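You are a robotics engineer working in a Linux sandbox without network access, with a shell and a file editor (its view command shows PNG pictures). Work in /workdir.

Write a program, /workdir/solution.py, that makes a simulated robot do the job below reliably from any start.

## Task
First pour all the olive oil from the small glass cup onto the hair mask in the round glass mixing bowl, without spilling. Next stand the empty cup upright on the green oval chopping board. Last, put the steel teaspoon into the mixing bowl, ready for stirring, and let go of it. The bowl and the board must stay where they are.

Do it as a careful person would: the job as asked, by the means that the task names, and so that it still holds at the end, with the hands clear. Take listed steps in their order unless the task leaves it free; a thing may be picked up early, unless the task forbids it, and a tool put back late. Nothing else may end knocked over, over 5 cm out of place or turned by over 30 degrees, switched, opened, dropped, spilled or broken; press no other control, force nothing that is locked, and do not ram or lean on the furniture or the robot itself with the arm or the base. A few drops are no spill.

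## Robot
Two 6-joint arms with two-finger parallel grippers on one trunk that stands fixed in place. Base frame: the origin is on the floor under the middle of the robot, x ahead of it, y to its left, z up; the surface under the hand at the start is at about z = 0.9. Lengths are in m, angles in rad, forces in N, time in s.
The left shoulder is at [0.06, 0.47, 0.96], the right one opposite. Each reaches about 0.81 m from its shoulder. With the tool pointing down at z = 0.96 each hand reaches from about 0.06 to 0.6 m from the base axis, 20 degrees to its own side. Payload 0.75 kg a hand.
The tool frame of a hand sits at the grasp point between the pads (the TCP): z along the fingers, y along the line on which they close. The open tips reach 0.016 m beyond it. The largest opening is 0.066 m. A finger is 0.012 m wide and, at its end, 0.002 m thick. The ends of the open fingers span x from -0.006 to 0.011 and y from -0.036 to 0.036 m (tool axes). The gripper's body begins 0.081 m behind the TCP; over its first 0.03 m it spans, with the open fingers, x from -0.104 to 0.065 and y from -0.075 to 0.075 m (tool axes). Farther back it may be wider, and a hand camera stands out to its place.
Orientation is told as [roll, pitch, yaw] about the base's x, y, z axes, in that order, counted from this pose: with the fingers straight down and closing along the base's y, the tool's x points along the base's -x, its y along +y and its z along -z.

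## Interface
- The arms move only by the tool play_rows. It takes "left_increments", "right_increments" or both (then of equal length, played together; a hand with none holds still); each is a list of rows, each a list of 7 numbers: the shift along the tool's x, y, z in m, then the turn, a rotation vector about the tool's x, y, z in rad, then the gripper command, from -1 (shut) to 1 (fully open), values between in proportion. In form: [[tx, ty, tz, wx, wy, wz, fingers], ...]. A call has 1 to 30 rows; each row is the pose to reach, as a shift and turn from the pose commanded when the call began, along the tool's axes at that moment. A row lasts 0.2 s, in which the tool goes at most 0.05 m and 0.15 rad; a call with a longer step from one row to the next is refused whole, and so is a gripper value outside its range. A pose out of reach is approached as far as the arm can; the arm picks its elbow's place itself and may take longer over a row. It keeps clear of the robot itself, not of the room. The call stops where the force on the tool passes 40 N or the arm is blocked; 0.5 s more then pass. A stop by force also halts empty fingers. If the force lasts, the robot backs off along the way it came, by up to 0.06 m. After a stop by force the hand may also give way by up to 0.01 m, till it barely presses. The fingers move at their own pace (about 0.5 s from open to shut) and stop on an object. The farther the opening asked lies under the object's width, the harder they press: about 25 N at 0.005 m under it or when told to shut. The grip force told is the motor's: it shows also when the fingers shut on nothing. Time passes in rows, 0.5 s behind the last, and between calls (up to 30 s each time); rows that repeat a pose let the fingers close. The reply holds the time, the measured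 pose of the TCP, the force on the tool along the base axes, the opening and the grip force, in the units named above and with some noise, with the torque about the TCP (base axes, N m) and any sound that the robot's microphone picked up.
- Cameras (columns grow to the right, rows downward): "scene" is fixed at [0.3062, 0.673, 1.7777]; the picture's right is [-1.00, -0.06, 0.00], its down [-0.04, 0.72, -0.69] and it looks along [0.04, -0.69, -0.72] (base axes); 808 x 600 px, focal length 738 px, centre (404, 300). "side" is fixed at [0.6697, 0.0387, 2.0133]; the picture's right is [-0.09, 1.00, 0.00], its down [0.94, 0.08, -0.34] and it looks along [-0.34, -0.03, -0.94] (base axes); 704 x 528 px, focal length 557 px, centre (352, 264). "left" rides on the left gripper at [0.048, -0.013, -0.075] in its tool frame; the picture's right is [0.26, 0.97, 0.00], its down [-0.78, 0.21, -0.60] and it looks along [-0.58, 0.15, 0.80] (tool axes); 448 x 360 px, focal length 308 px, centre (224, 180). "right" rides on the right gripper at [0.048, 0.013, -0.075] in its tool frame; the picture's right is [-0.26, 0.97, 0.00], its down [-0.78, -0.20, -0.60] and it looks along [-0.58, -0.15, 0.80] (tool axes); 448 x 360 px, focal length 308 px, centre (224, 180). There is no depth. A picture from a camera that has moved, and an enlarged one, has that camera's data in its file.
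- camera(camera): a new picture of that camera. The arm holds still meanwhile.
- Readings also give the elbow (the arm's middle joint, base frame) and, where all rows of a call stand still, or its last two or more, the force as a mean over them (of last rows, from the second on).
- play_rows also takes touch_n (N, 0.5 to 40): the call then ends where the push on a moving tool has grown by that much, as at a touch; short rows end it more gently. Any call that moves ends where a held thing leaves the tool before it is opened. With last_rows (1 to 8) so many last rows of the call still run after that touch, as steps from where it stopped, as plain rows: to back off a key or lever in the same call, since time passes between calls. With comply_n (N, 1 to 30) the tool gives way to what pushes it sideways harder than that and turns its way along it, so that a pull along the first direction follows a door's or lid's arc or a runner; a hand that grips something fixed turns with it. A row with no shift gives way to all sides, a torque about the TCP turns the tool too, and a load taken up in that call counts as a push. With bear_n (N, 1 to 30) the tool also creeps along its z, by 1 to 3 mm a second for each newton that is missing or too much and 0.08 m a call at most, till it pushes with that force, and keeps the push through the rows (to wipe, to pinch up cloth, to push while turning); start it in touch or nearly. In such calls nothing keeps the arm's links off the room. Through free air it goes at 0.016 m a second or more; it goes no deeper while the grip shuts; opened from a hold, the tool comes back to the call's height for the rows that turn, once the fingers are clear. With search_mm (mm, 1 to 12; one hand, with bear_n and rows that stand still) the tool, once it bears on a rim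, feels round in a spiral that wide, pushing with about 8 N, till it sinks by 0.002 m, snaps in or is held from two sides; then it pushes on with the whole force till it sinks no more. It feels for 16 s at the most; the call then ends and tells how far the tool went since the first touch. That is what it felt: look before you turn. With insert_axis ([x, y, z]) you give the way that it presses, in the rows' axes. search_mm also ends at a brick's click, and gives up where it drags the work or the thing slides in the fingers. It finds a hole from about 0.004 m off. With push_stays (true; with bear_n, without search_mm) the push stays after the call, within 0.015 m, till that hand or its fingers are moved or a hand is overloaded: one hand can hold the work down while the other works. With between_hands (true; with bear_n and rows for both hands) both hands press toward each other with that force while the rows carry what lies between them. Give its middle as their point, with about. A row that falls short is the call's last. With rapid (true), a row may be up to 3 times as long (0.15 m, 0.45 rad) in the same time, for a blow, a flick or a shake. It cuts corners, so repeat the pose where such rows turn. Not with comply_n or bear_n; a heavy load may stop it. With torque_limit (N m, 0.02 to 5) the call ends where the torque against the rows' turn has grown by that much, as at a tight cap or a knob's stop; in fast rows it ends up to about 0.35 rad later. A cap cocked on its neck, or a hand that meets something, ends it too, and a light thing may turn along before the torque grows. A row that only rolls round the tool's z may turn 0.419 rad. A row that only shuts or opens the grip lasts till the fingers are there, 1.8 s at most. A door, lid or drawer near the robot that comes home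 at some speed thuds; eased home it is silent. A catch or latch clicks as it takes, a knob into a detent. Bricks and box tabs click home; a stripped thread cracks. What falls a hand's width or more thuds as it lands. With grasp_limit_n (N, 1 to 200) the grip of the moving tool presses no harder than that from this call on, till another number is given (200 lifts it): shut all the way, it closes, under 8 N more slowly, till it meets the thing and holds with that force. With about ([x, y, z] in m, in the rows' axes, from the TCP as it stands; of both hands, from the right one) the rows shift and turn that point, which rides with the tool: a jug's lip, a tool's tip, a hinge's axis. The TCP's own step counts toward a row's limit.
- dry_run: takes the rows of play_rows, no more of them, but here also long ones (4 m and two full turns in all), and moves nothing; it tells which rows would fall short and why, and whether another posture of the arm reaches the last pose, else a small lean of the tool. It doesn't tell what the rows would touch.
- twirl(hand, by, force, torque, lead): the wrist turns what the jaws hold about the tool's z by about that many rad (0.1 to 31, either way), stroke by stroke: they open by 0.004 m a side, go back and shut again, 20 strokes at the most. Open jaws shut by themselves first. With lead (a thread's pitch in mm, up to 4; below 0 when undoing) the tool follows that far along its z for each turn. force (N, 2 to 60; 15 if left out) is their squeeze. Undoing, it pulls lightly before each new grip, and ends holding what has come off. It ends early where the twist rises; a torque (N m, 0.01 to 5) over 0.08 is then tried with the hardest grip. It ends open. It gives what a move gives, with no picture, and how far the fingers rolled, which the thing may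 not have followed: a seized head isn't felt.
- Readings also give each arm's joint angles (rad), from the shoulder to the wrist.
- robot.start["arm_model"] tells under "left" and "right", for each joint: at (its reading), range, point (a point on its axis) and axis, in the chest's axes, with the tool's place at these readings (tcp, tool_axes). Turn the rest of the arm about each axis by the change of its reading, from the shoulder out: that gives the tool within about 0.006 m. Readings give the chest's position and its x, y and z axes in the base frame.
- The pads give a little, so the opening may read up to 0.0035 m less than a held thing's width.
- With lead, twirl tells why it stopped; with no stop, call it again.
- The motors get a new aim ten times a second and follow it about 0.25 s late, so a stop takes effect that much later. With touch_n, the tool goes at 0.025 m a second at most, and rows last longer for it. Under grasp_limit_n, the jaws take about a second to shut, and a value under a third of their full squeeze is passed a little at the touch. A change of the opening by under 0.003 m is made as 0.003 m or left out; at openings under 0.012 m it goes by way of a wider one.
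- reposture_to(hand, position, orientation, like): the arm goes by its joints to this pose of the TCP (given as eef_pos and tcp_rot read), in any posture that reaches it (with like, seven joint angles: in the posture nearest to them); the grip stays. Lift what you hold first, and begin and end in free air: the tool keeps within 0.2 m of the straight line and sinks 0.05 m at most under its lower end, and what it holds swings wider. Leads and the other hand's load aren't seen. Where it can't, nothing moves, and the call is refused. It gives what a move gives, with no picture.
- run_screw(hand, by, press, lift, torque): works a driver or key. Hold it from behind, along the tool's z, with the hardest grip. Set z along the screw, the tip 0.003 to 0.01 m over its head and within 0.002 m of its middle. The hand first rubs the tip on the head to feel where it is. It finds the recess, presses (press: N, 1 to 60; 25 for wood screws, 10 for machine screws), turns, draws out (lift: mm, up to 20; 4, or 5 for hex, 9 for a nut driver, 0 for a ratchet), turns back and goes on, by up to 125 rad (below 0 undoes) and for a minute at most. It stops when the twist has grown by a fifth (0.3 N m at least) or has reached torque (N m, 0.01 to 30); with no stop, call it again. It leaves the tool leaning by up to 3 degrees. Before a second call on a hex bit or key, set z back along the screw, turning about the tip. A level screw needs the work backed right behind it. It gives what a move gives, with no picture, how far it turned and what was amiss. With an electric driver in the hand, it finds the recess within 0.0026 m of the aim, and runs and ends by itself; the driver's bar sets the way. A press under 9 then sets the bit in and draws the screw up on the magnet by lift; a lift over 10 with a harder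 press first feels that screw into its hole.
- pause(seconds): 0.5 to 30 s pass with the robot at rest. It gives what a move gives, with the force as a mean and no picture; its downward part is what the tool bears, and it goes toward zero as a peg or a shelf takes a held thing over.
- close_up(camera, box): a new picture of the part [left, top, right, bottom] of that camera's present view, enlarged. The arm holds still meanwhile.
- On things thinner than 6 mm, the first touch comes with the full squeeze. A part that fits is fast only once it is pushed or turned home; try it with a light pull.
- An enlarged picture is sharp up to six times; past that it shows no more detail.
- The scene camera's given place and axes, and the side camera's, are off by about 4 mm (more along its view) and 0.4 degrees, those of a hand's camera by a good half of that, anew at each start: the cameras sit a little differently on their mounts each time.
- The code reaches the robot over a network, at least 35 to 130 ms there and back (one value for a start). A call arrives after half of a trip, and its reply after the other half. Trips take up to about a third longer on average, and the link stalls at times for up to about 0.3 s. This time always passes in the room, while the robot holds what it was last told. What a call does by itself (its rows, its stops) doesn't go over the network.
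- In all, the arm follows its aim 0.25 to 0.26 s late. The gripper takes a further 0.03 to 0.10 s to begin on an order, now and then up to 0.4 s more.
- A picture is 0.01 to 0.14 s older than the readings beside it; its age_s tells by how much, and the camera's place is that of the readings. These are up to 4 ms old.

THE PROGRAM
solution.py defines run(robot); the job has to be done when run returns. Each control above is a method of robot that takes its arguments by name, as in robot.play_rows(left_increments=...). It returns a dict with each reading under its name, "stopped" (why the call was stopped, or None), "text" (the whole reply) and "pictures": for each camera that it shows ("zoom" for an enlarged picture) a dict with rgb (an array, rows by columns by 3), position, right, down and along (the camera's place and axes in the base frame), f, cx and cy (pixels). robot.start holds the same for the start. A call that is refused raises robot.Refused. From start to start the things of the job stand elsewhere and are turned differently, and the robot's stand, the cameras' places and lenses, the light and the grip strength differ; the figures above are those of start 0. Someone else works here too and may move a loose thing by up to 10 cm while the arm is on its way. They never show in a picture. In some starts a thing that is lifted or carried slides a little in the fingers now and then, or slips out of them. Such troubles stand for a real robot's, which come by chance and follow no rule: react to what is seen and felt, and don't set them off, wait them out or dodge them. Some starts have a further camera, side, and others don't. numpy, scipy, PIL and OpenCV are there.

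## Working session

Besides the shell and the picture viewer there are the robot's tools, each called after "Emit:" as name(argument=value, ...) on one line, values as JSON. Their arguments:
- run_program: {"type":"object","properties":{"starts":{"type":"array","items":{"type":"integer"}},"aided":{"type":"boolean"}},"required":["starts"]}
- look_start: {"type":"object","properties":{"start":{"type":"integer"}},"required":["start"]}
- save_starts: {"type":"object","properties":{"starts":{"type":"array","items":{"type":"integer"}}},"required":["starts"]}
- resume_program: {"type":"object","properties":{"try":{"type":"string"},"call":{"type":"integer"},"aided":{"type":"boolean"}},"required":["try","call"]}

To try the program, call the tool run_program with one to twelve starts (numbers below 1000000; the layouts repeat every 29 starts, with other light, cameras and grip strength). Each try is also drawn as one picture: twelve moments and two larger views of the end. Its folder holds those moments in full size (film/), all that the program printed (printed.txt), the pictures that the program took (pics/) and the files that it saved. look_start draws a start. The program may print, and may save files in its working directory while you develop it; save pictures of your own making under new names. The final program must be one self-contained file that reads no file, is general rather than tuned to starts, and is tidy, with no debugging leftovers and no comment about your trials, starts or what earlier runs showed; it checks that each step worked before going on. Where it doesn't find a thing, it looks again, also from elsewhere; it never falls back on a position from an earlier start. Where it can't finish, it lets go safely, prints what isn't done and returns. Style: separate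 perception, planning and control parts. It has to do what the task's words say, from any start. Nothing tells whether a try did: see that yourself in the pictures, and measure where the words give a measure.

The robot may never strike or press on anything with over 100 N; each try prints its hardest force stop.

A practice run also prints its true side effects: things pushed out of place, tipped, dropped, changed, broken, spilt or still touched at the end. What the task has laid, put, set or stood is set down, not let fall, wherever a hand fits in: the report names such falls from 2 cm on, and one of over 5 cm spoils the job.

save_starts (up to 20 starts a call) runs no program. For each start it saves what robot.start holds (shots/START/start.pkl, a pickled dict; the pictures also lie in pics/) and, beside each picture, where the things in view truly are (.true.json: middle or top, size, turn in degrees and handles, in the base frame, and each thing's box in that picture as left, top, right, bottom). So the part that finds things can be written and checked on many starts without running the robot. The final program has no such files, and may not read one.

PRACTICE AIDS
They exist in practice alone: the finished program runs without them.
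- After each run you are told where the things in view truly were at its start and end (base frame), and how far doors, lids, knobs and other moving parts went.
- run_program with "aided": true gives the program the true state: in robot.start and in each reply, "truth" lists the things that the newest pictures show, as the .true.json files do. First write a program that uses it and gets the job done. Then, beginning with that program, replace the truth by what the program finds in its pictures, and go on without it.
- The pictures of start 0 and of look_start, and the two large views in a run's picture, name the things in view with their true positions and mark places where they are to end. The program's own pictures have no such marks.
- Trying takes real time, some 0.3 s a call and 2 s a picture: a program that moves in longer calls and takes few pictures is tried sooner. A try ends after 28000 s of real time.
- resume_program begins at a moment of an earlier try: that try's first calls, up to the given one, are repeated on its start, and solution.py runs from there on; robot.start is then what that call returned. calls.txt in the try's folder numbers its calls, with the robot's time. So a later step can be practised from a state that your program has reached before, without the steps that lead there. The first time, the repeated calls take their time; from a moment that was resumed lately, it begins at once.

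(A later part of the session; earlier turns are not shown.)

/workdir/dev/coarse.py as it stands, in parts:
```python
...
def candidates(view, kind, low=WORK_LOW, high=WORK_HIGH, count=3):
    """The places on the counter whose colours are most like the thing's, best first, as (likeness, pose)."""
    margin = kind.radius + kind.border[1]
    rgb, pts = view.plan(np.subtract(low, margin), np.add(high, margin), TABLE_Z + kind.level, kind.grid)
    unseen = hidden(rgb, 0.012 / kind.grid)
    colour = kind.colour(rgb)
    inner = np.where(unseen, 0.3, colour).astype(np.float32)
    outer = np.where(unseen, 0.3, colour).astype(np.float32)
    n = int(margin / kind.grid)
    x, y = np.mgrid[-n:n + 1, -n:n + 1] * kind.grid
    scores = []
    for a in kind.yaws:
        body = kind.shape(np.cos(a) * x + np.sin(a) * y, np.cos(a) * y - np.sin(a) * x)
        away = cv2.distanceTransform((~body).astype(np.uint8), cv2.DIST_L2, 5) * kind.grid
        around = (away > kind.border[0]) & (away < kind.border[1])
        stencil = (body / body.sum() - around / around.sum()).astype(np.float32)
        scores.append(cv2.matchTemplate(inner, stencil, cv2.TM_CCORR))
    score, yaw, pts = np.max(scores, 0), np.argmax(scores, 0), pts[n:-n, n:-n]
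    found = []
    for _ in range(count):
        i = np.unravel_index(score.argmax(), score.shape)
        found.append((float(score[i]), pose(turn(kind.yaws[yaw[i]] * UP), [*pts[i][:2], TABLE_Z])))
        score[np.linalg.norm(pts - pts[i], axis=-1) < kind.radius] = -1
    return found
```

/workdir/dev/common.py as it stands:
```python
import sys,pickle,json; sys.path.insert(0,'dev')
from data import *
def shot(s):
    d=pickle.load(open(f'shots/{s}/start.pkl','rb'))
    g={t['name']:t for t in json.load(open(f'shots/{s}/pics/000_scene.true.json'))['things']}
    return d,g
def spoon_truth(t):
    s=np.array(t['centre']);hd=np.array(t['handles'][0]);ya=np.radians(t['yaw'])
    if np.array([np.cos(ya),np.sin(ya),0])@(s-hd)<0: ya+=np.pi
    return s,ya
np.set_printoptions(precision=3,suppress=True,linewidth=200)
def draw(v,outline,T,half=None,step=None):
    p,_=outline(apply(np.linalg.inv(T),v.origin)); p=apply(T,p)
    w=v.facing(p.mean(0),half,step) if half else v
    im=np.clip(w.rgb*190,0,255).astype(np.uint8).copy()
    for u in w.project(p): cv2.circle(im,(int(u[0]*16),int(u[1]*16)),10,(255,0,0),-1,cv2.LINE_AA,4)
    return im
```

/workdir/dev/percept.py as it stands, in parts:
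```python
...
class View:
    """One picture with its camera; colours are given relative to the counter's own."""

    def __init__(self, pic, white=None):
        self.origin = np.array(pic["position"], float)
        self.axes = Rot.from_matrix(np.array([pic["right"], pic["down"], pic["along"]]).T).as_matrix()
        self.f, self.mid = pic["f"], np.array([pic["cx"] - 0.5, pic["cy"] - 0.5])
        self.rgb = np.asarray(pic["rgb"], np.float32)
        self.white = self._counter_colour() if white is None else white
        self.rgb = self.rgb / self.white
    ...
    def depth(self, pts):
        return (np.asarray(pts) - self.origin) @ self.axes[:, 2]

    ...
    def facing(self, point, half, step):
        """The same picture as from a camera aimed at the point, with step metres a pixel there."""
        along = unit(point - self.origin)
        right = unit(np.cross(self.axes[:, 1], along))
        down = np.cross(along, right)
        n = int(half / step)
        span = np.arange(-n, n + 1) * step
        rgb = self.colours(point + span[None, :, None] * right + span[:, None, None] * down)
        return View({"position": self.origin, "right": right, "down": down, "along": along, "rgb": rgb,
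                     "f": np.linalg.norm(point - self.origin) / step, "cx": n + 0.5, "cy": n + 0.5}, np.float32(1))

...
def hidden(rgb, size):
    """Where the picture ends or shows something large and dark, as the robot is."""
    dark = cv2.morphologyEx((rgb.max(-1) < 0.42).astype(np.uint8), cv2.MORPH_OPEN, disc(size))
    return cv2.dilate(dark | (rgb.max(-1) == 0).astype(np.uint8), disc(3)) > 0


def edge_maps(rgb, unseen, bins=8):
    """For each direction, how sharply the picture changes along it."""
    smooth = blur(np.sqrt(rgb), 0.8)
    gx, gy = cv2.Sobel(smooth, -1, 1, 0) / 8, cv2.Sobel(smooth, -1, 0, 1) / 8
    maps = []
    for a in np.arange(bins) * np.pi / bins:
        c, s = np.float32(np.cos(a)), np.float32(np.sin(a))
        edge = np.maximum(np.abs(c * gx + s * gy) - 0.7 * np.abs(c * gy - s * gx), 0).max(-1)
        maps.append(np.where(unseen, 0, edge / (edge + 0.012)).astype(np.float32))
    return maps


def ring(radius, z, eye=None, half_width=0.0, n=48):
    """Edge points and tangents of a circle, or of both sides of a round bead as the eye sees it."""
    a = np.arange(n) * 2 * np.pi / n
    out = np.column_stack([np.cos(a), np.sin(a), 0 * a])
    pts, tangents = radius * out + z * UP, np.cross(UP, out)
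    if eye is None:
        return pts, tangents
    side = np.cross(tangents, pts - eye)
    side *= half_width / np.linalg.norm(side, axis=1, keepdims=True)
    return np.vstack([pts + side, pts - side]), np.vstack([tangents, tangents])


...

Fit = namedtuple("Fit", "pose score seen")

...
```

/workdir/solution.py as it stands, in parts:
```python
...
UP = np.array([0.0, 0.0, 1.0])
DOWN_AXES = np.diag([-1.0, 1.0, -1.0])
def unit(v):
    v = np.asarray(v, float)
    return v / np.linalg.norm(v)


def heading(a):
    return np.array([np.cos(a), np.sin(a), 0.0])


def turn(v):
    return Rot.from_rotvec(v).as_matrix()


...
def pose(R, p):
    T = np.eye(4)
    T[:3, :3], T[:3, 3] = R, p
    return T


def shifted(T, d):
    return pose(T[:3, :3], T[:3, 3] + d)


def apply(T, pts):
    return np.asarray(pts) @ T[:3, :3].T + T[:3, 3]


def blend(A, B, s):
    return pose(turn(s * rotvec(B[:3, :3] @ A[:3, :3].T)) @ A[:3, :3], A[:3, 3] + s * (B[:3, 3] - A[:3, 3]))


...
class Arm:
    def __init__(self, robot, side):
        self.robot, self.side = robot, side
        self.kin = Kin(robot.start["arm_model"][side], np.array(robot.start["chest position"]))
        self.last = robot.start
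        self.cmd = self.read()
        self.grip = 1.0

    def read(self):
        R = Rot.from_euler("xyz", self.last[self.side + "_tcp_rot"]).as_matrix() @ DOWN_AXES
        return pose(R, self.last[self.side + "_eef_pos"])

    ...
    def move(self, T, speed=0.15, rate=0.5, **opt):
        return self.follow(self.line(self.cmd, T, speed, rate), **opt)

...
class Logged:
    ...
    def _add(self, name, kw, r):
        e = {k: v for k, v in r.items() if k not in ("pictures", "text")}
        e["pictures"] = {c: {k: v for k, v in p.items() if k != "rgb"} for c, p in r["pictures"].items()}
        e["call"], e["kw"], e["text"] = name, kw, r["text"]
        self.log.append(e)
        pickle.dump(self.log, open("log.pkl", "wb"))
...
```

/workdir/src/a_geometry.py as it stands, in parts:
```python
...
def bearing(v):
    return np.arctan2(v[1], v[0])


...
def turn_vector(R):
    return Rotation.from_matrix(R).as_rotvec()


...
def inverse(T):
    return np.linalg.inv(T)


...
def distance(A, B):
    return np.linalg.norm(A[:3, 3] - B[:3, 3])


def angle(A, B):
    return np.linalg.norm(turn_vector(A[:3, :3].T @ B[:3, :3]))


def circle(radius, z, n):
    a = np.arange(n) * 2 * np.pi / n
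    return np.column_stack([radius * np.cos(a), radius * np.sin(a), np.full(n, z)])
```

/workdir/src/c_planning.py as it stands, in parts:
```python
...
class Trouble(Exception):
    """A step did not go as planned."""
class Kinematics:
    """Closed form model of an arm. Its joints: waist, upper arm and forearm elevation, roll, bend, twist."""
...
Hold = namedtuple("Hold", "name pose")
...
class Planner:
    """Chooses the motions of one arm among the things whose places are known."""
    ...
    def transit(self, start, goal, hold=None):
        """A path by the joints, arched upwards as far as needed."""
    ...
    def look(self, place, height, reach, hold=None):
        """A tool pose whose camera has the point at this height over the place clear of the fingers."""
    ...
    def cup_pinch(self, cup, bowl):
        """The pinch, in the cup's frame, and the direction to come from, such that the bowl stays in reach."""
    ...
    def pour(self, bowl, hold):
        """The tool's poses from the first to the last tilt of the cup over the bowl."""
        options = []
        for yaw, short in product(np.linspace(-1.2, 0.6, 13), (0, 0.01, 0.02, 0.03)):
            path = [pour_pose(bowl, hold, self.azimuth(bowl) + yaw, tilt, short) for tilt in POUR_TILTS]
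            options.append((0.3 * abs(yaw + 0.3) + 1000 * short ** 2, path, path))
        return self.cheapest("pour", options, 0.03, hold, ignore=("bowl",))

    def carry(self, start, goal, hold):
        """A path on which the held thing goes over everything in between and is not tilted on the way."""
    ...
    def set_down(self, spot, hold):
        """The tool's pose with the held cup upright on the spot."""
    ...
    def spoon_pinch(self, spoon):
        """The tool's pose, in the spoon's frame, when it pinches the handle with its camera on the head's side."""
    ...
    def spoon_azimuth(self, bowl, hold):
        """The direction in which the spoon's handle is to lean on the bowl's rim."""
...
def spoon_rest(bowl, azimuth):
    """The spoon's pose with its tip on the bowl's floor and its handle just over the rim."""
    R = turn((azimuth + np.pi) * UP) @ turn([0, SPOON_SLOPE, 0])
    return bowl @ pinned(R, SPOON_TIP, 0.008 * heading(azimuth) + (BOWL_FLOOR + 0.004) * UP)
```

```bash
cd /workdir/src && cat > b_perception.py <<'E'
# ======================================================================================
# Perception: colours propose where a thing is, its outline confirms and measures it.
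# ======================================================================================

WORK_LOW, WORK_HIGH = (0.15, -0.7), (0.85, 0.65)
# How far off a first guess may be, in x, y, z and about x, y, z.
FIXED_SPREAD = (0.005, 0.005, 0.002, 0.005, 0.005, 0.05)
HAND_SPREAD = (0.01, 0.01, 0.01, 0.04, 0.04, 0.06)
CLOSE_SPREAD = (0.005, 0.005, 0.004, 0.02, 0.02, 0.04)
HELD_SPREAD = (0.004, 0.004, 0.005, 0.08, 0.08, 0.001)


def ramp(x, low, high):
    return np.clip((x - low) / (high - low), 0, 1)


def blur(image, sigma):
    return cv2.GaussianBlur(image, (0, 0), sigma)


def disc(radius):
    n = 2 * int(radius) + 1
    return cv2.getStructuringElement(cv2.MORPH_ELLIPSE, (n, n))


class View:
    """One picture with its camera; colours are given relative to the counter's own."""

    def __init__(self, picture, white=None):
        self.origin = np.array(picture["position"], float)
        self.axes = Rotation.from_matrix(np.array([picture[k] for k in ("right", "down", "along")]).T).as_matrix()
        self.f, self.middle = picture["f"], np.array([picture["cx"] - 0.5, picture["cy"] - 0.5])
        self.rgb = np.asarray(picture["rgb"], np.float32)
        self.rgb = self.rgb / (self._counter_colour() if white is None else white)

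    def project(self, points):
        d = (np.asarray(points) - self.origin) @ self.axes
        return self.middle + self.f * d[..., :2] / np.maximum(d[..., 2:], 1e-3)

    def colours(self, points):
        uv = self.project(points).astype(np.float32)
        return cv2.remap(self.rgb, uv[..., 0], uv[..., 1], cv2.INTER_LINEAR)

    def plan(self, low, high, z, step):
        """The colours seen on a level grid, and the grid's points."""
        xs, ys = np.arange(low[0], high[0], step), np.arange(low[1], high[1], step)
        points = np.stack(np.broadcast_arrays(xs[:, None], ys[None, :], z), -1)
        return self.colours(points), points

    def facing(self, point, half, step):
        """The same picture as from a camera aimed at the point, with step metres a pixel there."""
        along = unit(point - self.origin)
        right = unit(np.cross(self.axes[:, 1], along))
        down = np.cross(along, right)
        n = int(half / step)
        span = np.arange(-n, n + 1) * step
        rgb = self.colours(point + span[None, :, None] * right + span[:, None, None] * down)
        return View({"position": self.origin, "right": right, "down": down, "along": along, "rgb": rgb,
                     "f": np.linalg.norm(point - self.origin) / step, "cx": n + 0.5, "cy": n + 0.5}, np.float32(1))

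    def _counter_colour(self):
        px = self.plan(WORK_LOW, WORK_HIGH, TABLE_Z, 0.004)[0].reshape(-1, 3)
        px = px[(px.min(1) > 0.68 * px.max(1)) & (px.min(1) > 50)]
        if len(px) < 50:
            return np.float32(max(np.percentile(self.rgb, 75), 50))
        return np.median(px[px.sum(1) >= np.percentile(px.sum(1), 30)], axis=0)


def hidden(rgb, size):
    """Where the picture ends or shows something large and dark, as the robot is."""
    dark = cv2.morphologyEx((rgb.max(-1) < 0.42).astype(np.uint8), cv2.MORPH_OPEN, disc(size))
    return cv2.dilate(dark | (rgb.max(-1) == 0).astype(np.uint8), disc(3)) > 0


def hues(rgb):
    green = np.maximum(rgb[..., 1], 1e-3)
    return rgb[..., 0] / green, rgb[..., 2] / green


def cream_colour(rgb):
    red, blue = hues(rgb)
    return ramp(blue, 0.9, 0.78) * ramp(red, 0.88, 0.95) * ramp(blue, 0.3, 0.45)


def mask_colour(rgb):
    return np.maximum(cream_colour(rgb), 0.65 * ramp(rgb[..., 1], 1.12, 1.25))


def oil_colour(rgb):
    red, blue = hues(rgb)
    deep = np.maximum(ramp(blue, 0.5, 0.4), 0.8 * ramp(rgb[..., 1], 0.9, 0.8))
    return ramp(blue, 0.85, 0.7) * ramp(red, 0.86, 0.93) * deep


def board_colour(rgb):
    red, blue = hues(rgb)
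    return ramp(red, 0.93, 0.87) * ramp(blue, 0.92, 0.82)


def steel_colour(rgb):
    """What stands out from bare counter as a thin, dark or glittering thing."""
    grey = np.clip(rgb.mean(-1) * 160, 0, 255).astype(np.uint8)
    ground = cv2.medianBlur(grey, 45).astype(np.float32) + 1
    rough = cv2.morphologyEx(grey, cv2.MORPH_GRADIENT, disc(1)) / ground
    return np.maximum(ramp(np.abs(grey / ground - 1), 0.06, 0.25), ramp(rough, 0.12, 0.35)) * ramp(ground, 70, 100)


def ring(radius, z, n, eye=None, half_width=0.0):
    """Edge points and tangents of a circle, or of both sides of a round bead as the eye sees it."""
    points, tangents = circle(radius, z, n), np.cross(UP, circle(1, 0, n))
    if eye is None:
        return points, tangents
    side = np.cross(tangents, points - eye)
    side *= half_width / np.linalg.norm(side, axis=1, keepdims=True)
    return np.vstack([points + side, points - side]), np.vstack([tangents, tangents])


def cup_outline(eye):
    return ring(CUP_RIM, CUP_HEIGHT - 0.0012, 48, eye, 0.0012)


def bowl_outline(eye):
    parts = ring(BOWL_RIM, BOWL_HEIGHT - 0.002, 48, eye, 0.002), ring(MASK_RADIUS, MASK_LEVEL, 64)
    return tuple(np.vstack(part) for part in zip(*parts))


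def spoon_outline(eye):
    side = np.column_stack([SPOON_X, SPOON_Y, SPOON_Z])
    loop = np.vstack([side, side[::-1] * [1, -1, 1], side[:1]])
    way = np.concatenate([[0], np.cumsum(np.linalg.norm(np.diff(loop, axis=0), axis=1))])

    def at(s):
        return np.column_stack([np.interp(s % way[-1], way, loop[:, k]) for k in range(3)])

    s = np.linspace(0, way[-1], 110, endpoint=False)
    return at(s), (at(s + 0.001) - at(s - 0.001)) / 0.002


def oval(a, b):
    return lambda x, y: np.hypot(x / a, y / b) < 1


def spoon_shape(x, y):
    return (np.abs(x) < SPOON_X[-1]) & (np.abs(y) < np.interp(x, SPOON_X, SPOON_Y) + 0.001)


# colour, shape, level, border, yaws and grid describe the coloured patch; outline and step the edges.
Kind = namedtuple("Kind", "name radius colour shape level border yaws grid outline step", defaults=(None, None))
CUP = Kind("cup", 0.04, oil_colour, oval(0.028, 0.028), 0.014, (0.006, 0.02), [0], 0.003, cup_outline, 0.0007)
BOWL = Kind("bowl", 0.085, mask_colour, oval(0.064, 0.064), MASK_LEVEL, (0.006, 0.02), [0], 0.004,
            bowl_outline, 0.0012)
SPOON = Kind("spoon", 0.072, steel_colour, spoon_shape, 0.007, (0.005, 0.018), np.arange(72) * np.pi / 36, 0.0015,
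             spoon_outline, 0.0007)
BOARD = Kind("board", 0.172, board_colour, oval(*BOARD_AXES), BOARD_HEIGHT, (0.005, 0.04),
             np.arange(12) * np.pi / 12, 0.005)
JUG = Kind("jug", 0.065, cream_colour, oval(0.052, 0.052), 0.068, (0.008, 0.02), [0], 0.004)


def candidates(view, kind, near=None, reach=0.15, count=3):
    """The places on the counter whose colours are most like the thing's, best first, as (likeness, pose)."""
    low, high = (WORK_LOW, WORK_HIGH) if near is None else (near[:2, 3] - reach, near[:2, 3] + reach)
    margin = kind.radius + kind.border[1]
    rgb, points = view.plan(np.subtract(low, margin), np.add(high, margin), TABLE_Z + kind.level, kind.grid)
    colour = np.where(hidden(rgb, 0.012 / kind.grid), 0.3, kind.colour(rgb)).astype(np.float32)
    n = int(margin / kind.grid)
    x, y = np.mgrid[-n:n + 1, -n:n + 1] * kind.grid
    scores = []
    for a in kind.yaws:
        body = kind.shape(np.cos(a) * x + np.sin(a) * y, np.cos(a) * y - np.sin(a) * x)
        away = cv2.distanceTransform((~body).astype(np.uint8), cv2.DIST_L2, 5) * kind.grid
        around = (away > kind.border[0]) & (away < kind.border[1])
        stencil = (body / body.sum() - around / around.sum()).astype(np.float32)
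        scores.append(cv2.matchTemplate(colour, stencil, cv2.TM_CCORR))
    score, yaw, points = np.max(scores, 0), np.argmax(scores, 0), points[n:-n, n:-n]
    found = []
    for _ in range(count):
        i = np.unravel_index(score.argmax(), score.shape)
        found.append((float(score[i]), pose(turn(kind.yaws[yaw[i]] * UP), [*points[i][:2], TABLE_Z])))
        score[np.linalg.norm(points - points[i], axis=-1) < kind.radius] = -1
    return found


def edge_maps(rgb, unseen, directions=8):
    """For each direction, how sharply the picture changes along it."""
    smooth = blur(np.sqrt(rgb), 0.8)
    gx, gy = cv2.Sobel(smooth, -1, 1, 0) / 8, cv2.Sobel(smooth, -1, 0, 1) / 8
    maps = []
    for a in np.arange(directions) * np.pi / directions:
        c, s = np.float32(np.cos(a)), np.float32(np.sin(a))
        edge = np.maximum(np.abs(c * gx + s * gy) - 0.7 * np.abs(c * gy - s * gx), 0).max(-1)
        maps.append(np.where(unseen, 0, edge / (edge + 0.012)).astype(np.float32))
    return maps


Fit = namedtuple("Fit", "pose score seen")


def fit_outline(view, kind, guess, spread):
    """The pose near the guess in which the thing's outline lies best on the picture's edges."""
    points, tangents = kind.outline(apply(inverse(guess), view.origin))
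    points, tangents = apply(guess, points), tangents @ guess[:3, :3].T
    spread, middle = np.asarray(spread, float), points.mean(0)
    arms = points - middle
    patch = view.facing(middle, 1.25 * np.linalg.norm(arms, axis=1).max() + 3 * spread[:3].max(), kind.step)
    unseen = hidden(patch.rgb, 7)
    maps = edge_maps(patch.rgb, unseen)
    size, start = len(unseen), patch.project(points)
    normals = (patch.project(points + 1e-4 * tangents) - start) @ [[0, 1], [-1, 0]]
    normals /= np.linalg.norm(normals, axis=1, keepdims=True)
    rows = np.float32(size * (np.round(np.arctan2(normals[:, 1], normals[:, 0]) / np.pi * len(maps)) % len(maps)))

    def pixels(changes):
        moved = middle + changes[:, None, :3] + arms @ turn(changes[:, 3:]).transpose(0, 2, 1)
        return np.clip(patch.project(moved), 0, size - 1).astype(np.float32)

    def match(changes, stack):
        uv = pixels(changes)
        return cv2.remap(stack, uv[..., 0], uv[..., 1] + rows, cv2.INTER_LINEAR).mean(1)

    def merit(changes, stack):
        return match(changes, stack) - 0.0015 * ((changes / spread) ** 2).sum(1)

    jacobian = ((pixels(np.eye(6) * 1e-3) - start) * normals).sum(-1) / 1e-3
    random = np.random.default_rng(0)
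    x = random.normal(size=(8000, 6)) * spread
    for sigma, keep in ((3.0, 80), (1.5, 40), (0.7, 15)):
        stack = np.vstack([np.where(unseen, 0, blur(m, sigma) - blur(m, sigma + 4)) for m in maps])
        shape = np.linalg.inv(jacobian @ jacobian.T / len(points) / sigma ** 2 + np.diag(2 / spread ** 2))
        x = x[np.argsort(-merit(x, stack))[:keep]]
        for scale in (1.0, 1.0, 0.7, 0.7, 0.5, 0.4, 0.3, 0.2):
            tries = x[:, None] + scale * random.normal(size=(keep, 24, 6)) @ np.linalg.cholesky(shape).T
            tries[:, 0] = x
            x = tries[np.arange(keep), merit(tries.reshape(-1, 6), stack).reshape(keep, -1).argmax(1)]
    best = x[merit(x, stack).argmax()]
    u, v = np.round(pixels(best[None])[0]).astype(int).T
    seen, R = 1 - unseen[v, u].mean(), turn(best[3:])
    found = pose(R @ guess[:3, :3], middle + best[:3] + R @ (guess[:3, 3] - middle))
    return Fit(found, float(match(best[None], stack)[0] / max(seen, 0.25)), seen)


def confirm(view, kind, guess, spread):
    """The thing's pose if the picture shows it close to the guess, else None."""
    fit = fit_outline(view, kind, guess, spread)
    return fit.pose if fit.score > 0.12 and fit.seen > 0.15 else None


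def find(views, kind, spread, near=None):
    """The thing's pose by the picture that shows it best, or None."""
    best, merit = None, 0
    for view in views:
        for likeness, place in candidates(view, kind, near):
            if likeness < 0.25:
                continue
            fit = fit_outline(view, kind, place, spread) if kind.outline else Fit(place, 1, 1)
            if fit.score > 0.11 and fit.seen > 0.45 and fit.score * fit.seen * likeness ** 0.5 > merit:
                best, merit = fit.pose, fit.score * fit.seen * likeness ** 0.5
    return best


def find_jug(views, bowl):
    """The tall blender jug, which holds the same cream as the bowl, or None."""
    found = [(likeness, place) for view in views for likeness, place in candidates(view, JUG)
             if likeness > 0.35 and distance(place, bowl) > 0.14]
    return max(found, key=lambda f: f[0])[1] if found else None


E
cat > d_control.py <<'E'
# ======================================================================================
# Control: one arm. Its soft joints trail the aim, so moves carry the present lag along.
# ======================================================================================

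FULL_OPENING = 0.066


class Arm:
    def __init__(self, robot, side, places):
        self.robot, self.side, self.reply = robot, side, robot.start
        self.plan = Planner(Kinematics(robot.start["arm_model"][side], robot.start["chest position"]), places)
        self.home = pose(DOWN_AXES, self.plan.kin.shoulder + [0.24, 0, 0.2])
        self.aim, self.opening, self.hold = self.tool, FULL_OPENING, None

    @property
    def tool(self):
        R = Rotation.from_euler("xyz", self.reply[f"{self.side}_tcp_rot"]).as_matrix() @ DOWN_AXES
        return pose(R, self.reply[f"{self.side}_eef_pos"])

    @property
    def width(self):
        return self.reply[f"{self.side}_grip_width"]

    def view(self):
        return View(self.robot.camera(camera=self.side)["pictures"][self.side])

    def play(self, aims, **options):
        """Goes through the aims, one a row. Tells whether a touch, if one was asked for, ended the move."""
        for first in range(0, len(aims), 30):
            batch = aims[first:first + 30]
            steps = [inverse(self.aim) @ T for T in batch]
            rows = [[*D[:3, 3].tolist(), *turn_vector(D[:3, :3]).tolist(), 2 * self.opening / FULL_OPENING - 1]
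                    for D in steps]
            self.reply = self.robot.play_rows(**{f"{self.side}_increments": rows}, **options)
            stopped = self.reply["stopped"] or ""
            if "as much as was asked" in stopped:
                self.aim = min([self.aim, *batch], key=lambda T: distance(T, self.tool))
                return True
            if stopped or "out of reach" in self.reply["text"]:
                self.aim = self.tool
                raise Trouble(stopped or "a pose was out of reach")
            self.aim = batch[-1]
        return False

    def follow(self, path, speed=0.1, rate=0.5, keep_lag=True, **options):
        """Follows the poses, starting and ending gently."""
        tool = self.tool
        lag = pose(self.aim[:3, :3] @ tool[:3, :3].T, self.aim[:3, 3] - tool[:3, 3])
        if keep_lag and np.linalg.norm(lag[:3, 3]) < 0.04:
            path = [pose(lag[:3, :3] @ T[:3, :3], T[:3, 3] + lag[:3, 3]) for T in path]
        path = [self.aim, *path]
        times = np.cumsum([0] + [max(distance(A, B) / speed, angle(A, B) / rate, 1e-6) for A, B in zip(path, path[1:])])
        s = np.linspace(0, 1, int(times[-1] * 1.5 / 0.2) + 2)[1:]
        marks = np.interp(s * s * (3 - 2 * s) * times[-1], times, np.arange(len(path)))
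        legs = np.minimum(marks.astype(int), len(path) - 2)
        return self.play([blend(path[i], path[i + 1], mark - i) for i, mark in zip(legs, marks)], **options)

    def reach(self, goal, speed=0.08, tolerance=0.002):
        """Goes straight to the goal and corrects until the readings agree with it."""
        for _ in range(4):
            if distance(self.tool, goal) < tolerance and angle(self.tool, goal) < 0.025:
                break
            self.follow([goal], speed)

    def shift(self, shift, speed=0.08):
        self.reach(shifted(self.tool, shift), speed, 0.008)

    def travel(self, goal):
        self.follow(self.plan.transit(self.tool, goal, self.hold), 0.12 if self.hold else 0.2, 0.7, keep_lag=False)

    def set_fingers(self, opening):
        self.opening = opening
        self.play([self.aim] * 5)

    def touch_down(self, depth):
        """Sinks until the hand or its load rests on something; tells whether it did within the depth."""
        floor = shifted(self.tool, -depth * UP)
        for _ in range(5):
            before = self.tool
            if not self.follow([floor], 0.025, touch_n=3):
                return False
            if distance(before, self.tool) < 0.002:
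                return True
        return False


E
cat > e_task.py <<'E'
# ======================================================================================
# The job
# ======================================================================================

class Job:
    def __init__(self, robot):
        self.robot, self.places = robot, {}
        self.left, self.right = Arm(robot, "left", self.places), Arm(robot, "right", self.places)
        self.cameras = [name for name in ("scene", "side") if name in robot.start["pictures"]]

    def fixed_views(self):
        return [View(self.robot.camera(camera=name)["pictures"][name]) for name in self.cameras]

    def survey(self, *kinds):
        views = self.fixed_views()
        for kind in kinds:
            place = find(views, kind, FIXED_SPREAD)
            if place is not None:
                self.places[kind.name] = place
        if "jug" not in self.places and "bowl" in self.places:
            jug = find_jug(views, self.places["bowl"])
            if jug is not None:
                self.places["jug"] = jug

    def sight(self, arm, kind, height, reach):
        arm.travel(arm.plan.look(self.places[kind.name], height, reach, arm.hold))
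        place = find([arm.view()], kind, HAND_SPREAD, self.places[kind.name])
        if place is None:
            raise Trouble(f"the {kind.name} is not in sight")
        self.places[kind.name] = place
        return place

    def take_cup(self):
        arm = self.left
        arm.opening = 0.036
        cup = self.sight(arm, CUP, 0.04, 0.22)
        pinch, azimuth = arm.plan.cup_pinch(cup, self.places["bowl"])
        cup = pose(turn(azimuth * UP), apply(cup, CUP_HEIGHT * UP) - CUP_HEIGHT * UP)
        grasp = cup @ pinch
        arm.travel(shifted(grasp, -0.1 * grasp[:3, 2] + 0.01 * UP))
        for back, spread in ((0.05, HAND_SPREAD), (0, CLOSE_SPREAD)):
            arm.reach(shifted(cup @ pinch, -back * grasp[:3, 2] + 0.2 * back * UP), 0.05)
            cup = confirm(arm.view(), CUP, cup, (*spread[:5], 0.001))
            if cup is None:
                raise Trouble("the cup is not where it was")
        arm.reach(cup @ pinch, 0.03)
        arm.set_fingers(0)
        arm.hold = Hold("cup", inverse(pinch))
        arm.shift(0.04 * UP, 0.05)
        self.check_cup()

    def check_cup(self):
        arm = self.left
        cup = confirm(arm.view(), CUP, arm.tool @ arm.hold.pose, HELD_SPREAD)
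        if cup is None or arm.width < 0.001:
            raise Trouble("the cup is not in the hand")
        arm.hold = Hold("cup", inverse(arm.tool) @ cup)

    def pour_oil(self):
        arm = self.left
        bowl = self.sight(arm, BOWL, 0.06, 0.28)
        self.take_cup()
        path = arm.plan.pour(bowl, arm.hold)
        arm.follow(arm.plan.carry(arm.tool, path[0], arm.hold))
        arm.reach(path[0], tolerance=0.005)
        self.check_cup()
        self.survey(BOWL)
        for first in range(1, len(path), 4):
            arm.follow(path[first:first + 4], rate=0.3)
            arm.view()
        self.robot.pause(seconds=4)
        arm.view()
        self.survey()
        arm.follow(path[-2:2:-1], keep_lag=False)

    def stand_cup(self):
        arm = self.left
        self.survey(BOARD)
        self.check_cup()
        rest = arm.plan.set_down(shifted(self.places["board"], BOARD_HEIGHT * UP), arm.hold)
        arm.follow(arm.plan.carry(arm.tool, shifted(rest, 0.06 * UP), arm.hold))
        self.check_cup()
        arm.reach(shifted(rest, 0.03 * UP), 0.05, 0.004)
        arm.touch_down(0.06)
        arm.set_fingers(0.034)
        self.places["cup"] = arm.tool @ arm.hold.pose
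        arm.hold = None
        arm.shift(-0.05 * arm.tool[:3, 2] + 0.02 * UP, 0.05)
        arm.view()
        arm.shift(0.04 * UP)
        arm.travel(arm.home)

    def put_spoon(self):
        arm = self.right
        arm.opening = 0.032
        self.survey(SPOON, BOWL)
        spoon = self.sight(arm, SPOON, 0, 0.24)
        pinch = arm.plan.spoon_pinch(spoon)
        spoon = pose(turn(bearing(spoon[:3, 0]) * UP), spoon[:3, 3])
        arm.travel(shifted(spoon @ pinch, 0.11 * UP + 0.06 * spoon[:3, 0]))
        spoon = confirm(arm.view(), SPOON, spoon, HAND_SPREAD)
        if spoon is None:
            raise Trouble("the spoon is not where it was")
        arm.reach(shifted(spoon @ pinch, 0.07 * UP), tolerance=0.01)
        arm.reach(shifted(spoon @ pinch, 0.025 * UP), 0.05)
        spoon = confirm(arm.view(), SPOON, spoon, CLOSE_SPREAD)
        if spoon is None:
            raise Trouble("the spoon is not where it was")
        arm.reach(shifted(spoon @ pinch, 0.015 * UP), 0.03)
        arm.touch_down(0.035)
        arm.view()
        arm.set_fingers(0)
        arm.view()
        arm.hold = Hold("spoon", inverse(pinch))
        arm.shift(0.1 * UP)
        arm.view()
        bowl = self.sight(arm, BOWL, 0.06, 0.26)
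        azimuth = arm.plan.spoon_azimuth(bowl, arm.hold)
        bowl = pose(np.eye(3), apply(bowl, BOWL_HEIGHT * UP) - BOWL_HEIGHT * UP)
        rest = spoon_rest(bowl, azimuth) @ inverse(arm.hold.pose)
        arm.travel(shifted(rest, 0.1 * UP - 0.03 * heading(azimuth)))
        arm.reach(shifted(rest, 0.03 * UP - 0.01 * heading(azimuth)), 0.05)
        bowl = confirm(arm.view(), BOWL, bowl, CLOSE_SPREAD)
        if bowl is None:
            raise Trouble("the bowl is not where it was")
        arm.reach(spoon_rest(bowl, azimuth) @ inverse(arm.hold.pose), 0.03)
        arm.view()
        arm.set_fingers(0.024)
        arm.hold = None
        arm.view()
        arm.shift(-0.05 * arm.tool[:3, 2] + 0.03 * UP, 0.05)
        arm.view()
        arm.shift(0.04 * UP)
        arm.travel(arm.home)


def run(robot):
    job = Job(robot)
    for arm in (job.right, job.left):
        if distance(arm.tool, arm.home) > 0.03:
            arm.travel(arm.home)
    job.survey(BOWL, CUP, BOARD, SPOON)
    for step in (job.pour_oil, job.stand_cup, job.put_spoon):
        try:
            step()
        except Trouble as trouble:
            print("Not done:", step.__name__, trouble)
            return
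E
cd /workdir; sed -i 's/0.008 \* heading(azimuth) + (BOWL_FLOOR/0.002 * heading(azimuth) + (BOWL_FLOOR/' src/c_planning.py
cat > dev/devwrap.py <<'E'


# ---- dev wrapper
import pickle, sys, traceback
np.set_printoptions(precision=4, suppress=True, linewidth=200)
LOG = []
HIDE_SIDE = False
class Logged:
    def __init__(self, robot):
        self._r = robot; self.start = dict(robot.start); self.Refused = robot.Refused
        self._add("start", {}, robot.start)
        if HIDE_SIDE: self.start["pictures"] = {k: v for k, v in robot.start["pictures"].items() if k != "side"}
    def _add(self, name, kw, r):
        e = {k: v for k, v in r.items() if k not in ("pictures", "text")}
        e["pictures"] = {c: {k: v for k, v in p.items() if k != "rgb"} for c, p in r["pictures"].items()}
        st = [f for f in traceback.extract_stack()[:-2] if f.filename.endswith("solution.py")]
        e["call"], e["kw"], e["text"], e["fits"], e["notes"] = name, kw, r["text"], [], []
        e["where"] = [f"{f.name}:{f.lineno}" for f in st]
        LOG.append(e)
    def __getattr__(self, name):
        def f(**kw):
            r = getattr(self._r, name)(**kw); self._add(name, kw, r); return r
        return f
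_fit, _run, _play, _Tinit = fit_outline, run, Arm.play, Trouble.__init__
def fit_outline(view, kind, guess, spread):
    f = _fit(view, kind, guess, spread)
    LOG[-1]["fits"].append(dict(kind=kind.name, guess=guess, spread=spread, pose=f.pose, score=f.score, seen=f.seen, origin=view.origin))
    return f
def _p(self, aims, **o):
    try: return _play(self, aims, **o)
    finally: LOG[-1].update(side=self.side, aim=self.aim, hold=self.hold and tuple(self.hold), places=dict(self.plan.places))
Arm.play = _p
def _t(self, *a):
    _Tinit(self, *a); LOG[-1]["notes"].append(str(a[0])); print("trouble at", len(LOG) - 1, str(a[0])[:100])
Trouble.__init__ = _t
def run(robot):
    try: _run(Logged(robot))
    finally: pickle.dump(LOG, open("log.pkl", "wb"))
E
cat > dev/build.sh <<'E'
#!/bin/bash
# build.sh final | dev | noside
cd /workdir
cat src/[a-e]_*.py > solution.py
[ "$1" != final ] && cat dev/devwrap.py >> solution.py
[ "$1" = noside ] && sed -i 's/^HIDE_SIDE = False/HIDE_SIDE = True/' solution.py
python3 -c "exec(open('solution.py').read())" && wc -l solution.py
E
chmod +x dev/build.sh; dev/build.sh dev
cat > dev/t_find.py <<'E'
for f in 'a_geometry b_perception'.split(): exec(open(f'src/{f}.py').read())
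exec(open('dev/common.py').read())
names={'cup':'small glass cup','bowl':'glass mixing bowl','board':'oval chopping board','spoon':'teaspoon'}
for s in range(0,40):
    d,g=shot(s); out=f'{s}'
    for cam in ['scene','side']:
        v=[View(d['pictures'][cam])]
        for kind in (BOWL,CUP,SPOON,BOARD):
            p=find(v,kind,FIXED_SPREAD)
            out+=' none' if p is None else ' %4.0f'%(1000*np.linalg.norm(p[:2,3]-g[names[kind.name]]['centre'][:2]))
            if kind is SPOON and p is not None and np.cos(bearing(p[:,0])-spoon_truth(g['teaspoon'])[1])<.95: out+='YAW'
        j=find_jug(v,pose(np.eye(3),[*g['glass mixing bowl']['centre'][:2],.9]))
        out+=' jug '+('none' if j is None else str((1000*(j[:2,3]-g['oval chopping board']['centre'][:2]-[.213,-.455])).round()))+' |'
    print(out)
E
time python3 dev/t_find.py
```

```text
848 solution.py
0   15   14   17   14 jug [ 22. -16.] |    3    4    2    8 jug [ 2. -8.] |
1    8    9   10   12 jug [-10.  -6.] |   10   10   10   10 jug [ 14. -14.] |
2    7    8    5   15 jug [-2.  0.] |    2    2    3    5 jug [ 2. -8.] |
3    7   10  369YAW   10 jug [10. -6.] |    8    7    8    3 jug [10. -6.] |
4    9    8   11    5 jug [ 6. -4.] |    6    6    7    8 jug [2. 0.] |
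5   17   13   19    9 jug [ 6. 10.] |    0    1    1    6 jug [  2. -14.] |
6    2    3    1    2 jug none |    5    4    6    5 jug [-6. 12.] |
7    4    6    6    3 jug [  6. -12.] |    4    3    5    3 jug none |
8    6    7    4    6 jug [4. 2.] |    0    1    0    5 jug [ 4. -2.] |
9    1    4    3    2 jug [0. 2.] |    3    3    3    5 jug [ 4. -2.] |
10    8    8    4   10 jug [-2.  4.] |    2    2    1    2 jug [-2. -4.] |
11    3    3    4    3 jug [  2. -24.] |    6    7    6   10 jug [  2. -12.] |
12    8   10    8   13 jug [-8.  6.] |    3    3    4    3 jug [ 8. -6.] |
13    2    3    2    3 jug [2. 0.] |    5    4    6    2 jug [6. 0.] |
14   10    8   10    7 jug [-12. -12.] |    7    8    7    8 jug [-8. 12.] |
15    8    8    9    6 jug [14. -4.] |    3    4    2    6 jug [-6.  4.] |
16    9   11   10    9 jug [-6.  4.] |    5    4    5    7 jug [  2. -12.] |
17    5    5    7    5 jug [-6.  8.] |    6    5    5    6 jug [-2. -4.] |
18    7   10    6   10 jug [-2.  4.] |    9    8    9    9 jug none |
19   13   10   13    9 jug [-6. -8.] |    5    5    4    8 jug [10. -8.] |
20   15   10   18    6 jug [ 6. -4.] |    0    0    2    2 jug [ 6. -8.] |
21    9    9    8    8 jug [10. -4.] |    4    4    4    5 jug [-2.  0.] |
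22   12   14   10   17 jug [-6. -4.] |    1    1    2    2 jug [-2. -8.] |
23    8    9    6   13 jug [2. 2.] |    4    4    3    6 jug none |
24   10    7   11    5 jug [ -6. -10.] |    2    2    1    6 jug none |
25    8    7    9   10 jug [ -4. -10.] |    7    7    7    9 jug [ 0. -6.] |
26   16   13   19   17 jug [  2. -30.] |    2    3    1    6 jug [-6.  2.] |
27    4    4    5    3 jug [-2.  6.] |    3    2    6    2 jug [  2. -10.] |
28    4    5   10    5 jug [ -6. -28.] |    3    2    3    3 jug [  6. -12.] |
29   18   17   19   18 jug [ -2. -12.] |    6    5    6    7 jug [-2. -4.] |
30    3    4    2    6 jug [ -2. -10.] |    2    2    3    2 jug [ 6. -6.] |
31   12    8   11    9 jug [ -6. -20.] |    3    2    4    2 jug [ 2. -8.] |
32    9    9    7   12 jug [ -6. -10.] |    4    5    5    6 jug [-2. -2.] |
33    7    4    7    5 jug [ -2. -20.] |    3    4    3    6 jug [10. -4.] |
34    3    4    2    3 jug [ 22. -14.] |    5    4    4    6 jug [  6. -10.] |
35    5    6    5    6 jug [  2. -24.] |    4    4    2    6 jug [ 6. -8.] |
36   13   14   14   14 jug [ 38. -12.] |    3    3    4    3 jug [  6. -12.] |
37   10    8   12    6 jug [  4. -10.] |    6    6    6    8 jug [ 12. -18.] |
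38   11   12    9   13 jug [-8.  2.] |    3    2    2    3 jug [ 8. -2.] |
39    6    8    5   13 jug [-94. 864.] |    5    5    6    5 jug [ -2. -12.] |
real	3m2.301s
user	2m47.288s
sys	0m20.464s
```

Emit:
run_program(starts=[0,1,2], aided=true)

```text
start 0: the program ran to its end; ended at 55 s after 41 calls; force stops 0; side effects: oil cup is still touched; picture: runs/006_start0/film.png
truly, at the start (base frame, m): small glass cup middle [0.392, 0.056, 0.925], turned -1.0 degrees; glass mixing bowl middle [0.424, -0.084, 0.936], turned 3.0 degrees; green chopping board top [0.485, 0.24, 0.905], turned 0.0 degrees; teaspoon middle [0.443, -0.383, 0.907], turned -7.0 degrees; probe thermometer middle [0.525, -0.64, 0.907], turned -90.0 degrees; piece of avocado middle [0.571, 0.516, 0.917], turned -150.0 degrees; piece of avocado middle [0.565, 0.563, 0.915], turned -70.0 degrees; inner ring knob middle [0.621, -0.444, 0.958], turned to 0.0 degrees (shut 0.0, open 150.0); oval chopping board middle [0.47, 0.238, 0.902], turned 0.0 degrees; piece of avocado middle [0.605, 0.545, 0.917], turned -15.0 degrees; side plate middle [0.6, 0.54, 0.91], turned -90.0 degrees; piece of avocado middle [0.622, 0.505, 0.917], turned 60.0 degrees; piece of avocado middle [0.614, 0.583, 0.919], turned 140.0 degrees; piece of avocado middle [0.646, 0.535, 0.917], turned -80.0 degrees; outer ring knob middle [0.591, -0.742, 0.958], turned to 0.0 degrees (shut 0.0, open 150.0); slice of banana middle [0.585, 0.713, 0.915], turned -11.0 degrees
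truly, at the end (base frame, m): small glass cup middle [0.443, -0.056, 0.993], turned 30.0 degrees; glass mixing bowl middle [0.424, -0.084, 0.936], turned 3.0 degrees; green chopping board top [0.485, 0.24, 0.905], turned 0.0 degrees; teaspoon middle [0.443, -0.383, 0.907], turned -7.0 degrees; blender jug middle [0.661, -0.217, 1.011], turned -15.0 degrees; oval chopping board middle [0.47, 0.238, 0.902], turned 0.0 degrees; probe thermometer middle [0.525, -0.64, 0.907], turned -90.0 degrees; inner ring knob middle [0.621, -0.444, 0.958], turned to 0.0 degrees (shut 0.0, open 150.0); blender lid middle [0.825, 0.063, 0.922], turned -90.0 degrees; outer ring knob middle [0.591, -0.742, 0.958], turned to 0.0 degrees (shut 0.0, open 150.0)
truly, parts that move: inner ring knob turns from 0 (shut) to 150 (open) degrees: 0 at the start, 0 to 0 on the way, 0 at the end; outer ring knob turns from 0 (shut) to 150 (open) degrees: 0 at the start, 0 to 0 on the way, 0 at the end
trouble at 41 no free way to carry the cup
Not done: stand_cup no free way to carry the cup

start 1: the program ran to its end; ended at 55 s after 40 calls; force stops 0; side effects: oil cup tipped; oil cup is still touched; picture: runs/006_start1/film.png
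truly, at the start (base frame, m): small glass cup middle [0.532, 0.1, 0.925], turned -113.0 degrees; glass mixing bowl middle [0.47, -0.05, 0.936], turned -90.0 degrees; green chopping board top [0.485, 0.29, 0.905], turned 0.0 degrees; teaspoon middle [0.325, -0.262, 0.907], turned 172.0 degrees; probe thermometer middle [0.525, -0.59, 0.907], turned -90.0 degrees; oval chopping board middle [0.47, 0.288, 0.902], turned 0.0 degrees; piece of avocado middle [0.571, 0.566, 0.917], turned -150.0 degrees; inner ring knob middle [0.621, -0.394, 0.958], turned to 0.0 degrees (shut 0.0, open 150.0); piece of avocado middle [0.565, 0.613, 0.915], turned -70.0 degrees; side plate middle [0.6, 0.59, 0.91], turned -90.0 degrees; piece of avocado middle [0.605, 0.595, 0.917], turned -15.0 degrees; piece of avocado middle [0.622, 0.555, 0.917], turned 60.0 degrees; outer ring knob middle [0.591, -0.692, 0.958], turned to 0.0 degrees (shut 0.0, open 150.0); piece of avocado middle [0.614, 0.633, 0.919], turned 140.0 degrees; piece of avocado middle [0.646, 0.585, 0.917], turned -80.0 degrees
truly, at the end (base frame, m): small glass cup middle [0.497, -0.042, 1.004], turned -96.0 degrees; glass mixing bowl middle [0.47, -0.05, 0.936], turned -90.0 degrees; green chopping board top [0.485, 0.29, 0.905], turned 0.0 degrees; teaspoon middle [0.325, -0.262, 0.907], turned 172.0 degrees; blender jug middle [0.661, -0.167, 1.011], turned -15.0 degrees; oval chopping board middle [0.47, 0.288, 0.902], turned 0.0 degrees; probe thermometer middle [0.525, -0.59, 0.907], turned -90.0 degrees; blender lid middle [0.825, 0.113, 0.922], turned -90.0 degrees; inner ring knob middle [0.621, -0.394, 0.958], turned to 0.0 degrees (shut 0.0, open 150.0); outer ring knob middle [0.591, -0.692,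 0.958], turned to 0.0 degrees (shut 0.0, open 150.0); blender speed dial middle [0.857, 0.232, 0.985], turned to 0.0 degrees (shut 0.0, open 100.0)
truly, parts that move: inner ring knob turns from 0 (shut) to 150 (open) degrees: 0 at the start, 0 to 0 on the way, 0 at the end; outer ring knob turns from 0 (shut) to 150 (open) degrees: 0 at the start, 0 to 0 on the way, 0 at the end; blender speed dial turns from 0 (shut) to 100 (open) degrees: 0 at the start, 0 to 0 on the way, 0 at the end; blender drive coupling turns from 0 (shut) to 360 (open) degrees: -0 at the start, -0 to -0 on the way, -0 at the end
trouble at 40 no free way to carry the cup
Not done: stand_cup no free way to carry the cup

start 2: the program ran to its end; ended at 139 s after 95 calls; force stops 0; side effects: none; picture: runs/006_start2/film.png
truly, at the start (base frame, m): small glass cup middle [0.479, 0.155, 0.925], turned -63.0 degrees; glass mixing bowl middle [0.407, -0.024, 0.936], turned 85.0 degrees; green chopping board top [0.485, 0.34, 0.905], turned 0.0 degrees; teaspoon middle [0.326, -0.212, 0.907], turned 145.0 degrees; oval chopping board middle [0.47, 0.338, 0.902], turned 0.0 degrees; probe thermometer middle [0.525, -0.54, 0.907], turned -90.0 degrees; outer ring knob middle [0.591, -0.642, 0.958], turned to 0.0 degrees (shut 0.0, open 150.0); piece of avocado middle [0.571, 0.616, 0.917], turned -150.0 degrees; inner ring knob middle [0.621, -0.344, 0.958], turned to 0.0 degrees (shut 0.0, open 150.0); piece of avocado middle [0.565, 0.663, 0.915], turned -70.0 degrees; piece of avocado middle [0.622, 0.605, 0.917], turned 60.0 degrees; side plate middle [0.6, 0.64, 0.91], turned -90.0 degrees; piece of avocado middle [0.605, 0.645, 0.917], turned -15.0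 degrees
truly, at the end (base frame, m): small glass cup middle [0.461, 0.343, 0.93], turned -61.0 degrees; glass mixing bowl middle [0.407, -0.024, 0.936], turned 85.0 degrees; green chopping board top [0.485, 0.34, 0.905], turned 0.0 degrees; teaspoon middle [0.326, -0.212, 0.907], turned 145.0 degrees; oval chopping board middle [0.47, 0.338, 0.902], turned 0.0 degrees; probe thermometer middle [0.525, -0.54, 0.907], turned -90.0 degrees; outer ring knob middle [0.591, -0.642, 0.958], turned to 0.0 degrees (shut 0.0, open 150.0); piece of avocado middle [0.571, 0.616, 0.917], turned -150.0 degrees; inner ring knob middle [0.621, -0.344, 0.958], turned to 0.0 degrees (shut 0.0, open 150.0); piece of avocado middle [0.565, 0.663, 0.915], turned -70.0 degrees; piece of avocado middle [0.622, 0.605, 0.917], turned 60.0 degrees; side plate middle [0.6, 0.64, 0.91], turned -90.0 degrees; piece of avocado middle [0.605, 0.645, 0.917], turned -15.0 degrees
truly, parts that move: outer ring knob turns from 0 (shut) to 150 (open) degrees: 0 at the start, 0 to 0 on the way, 0 at the end; inner ring knob turns from 0 (shut) to 150 (open) degrees: 0 at the start, 0 to 0 on the way, 0 at the end; blender speed dial turns from 0 (shut) to 100 (open) degrees: 0 at the start, 0 to 0 on the way, 0 at the end
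```

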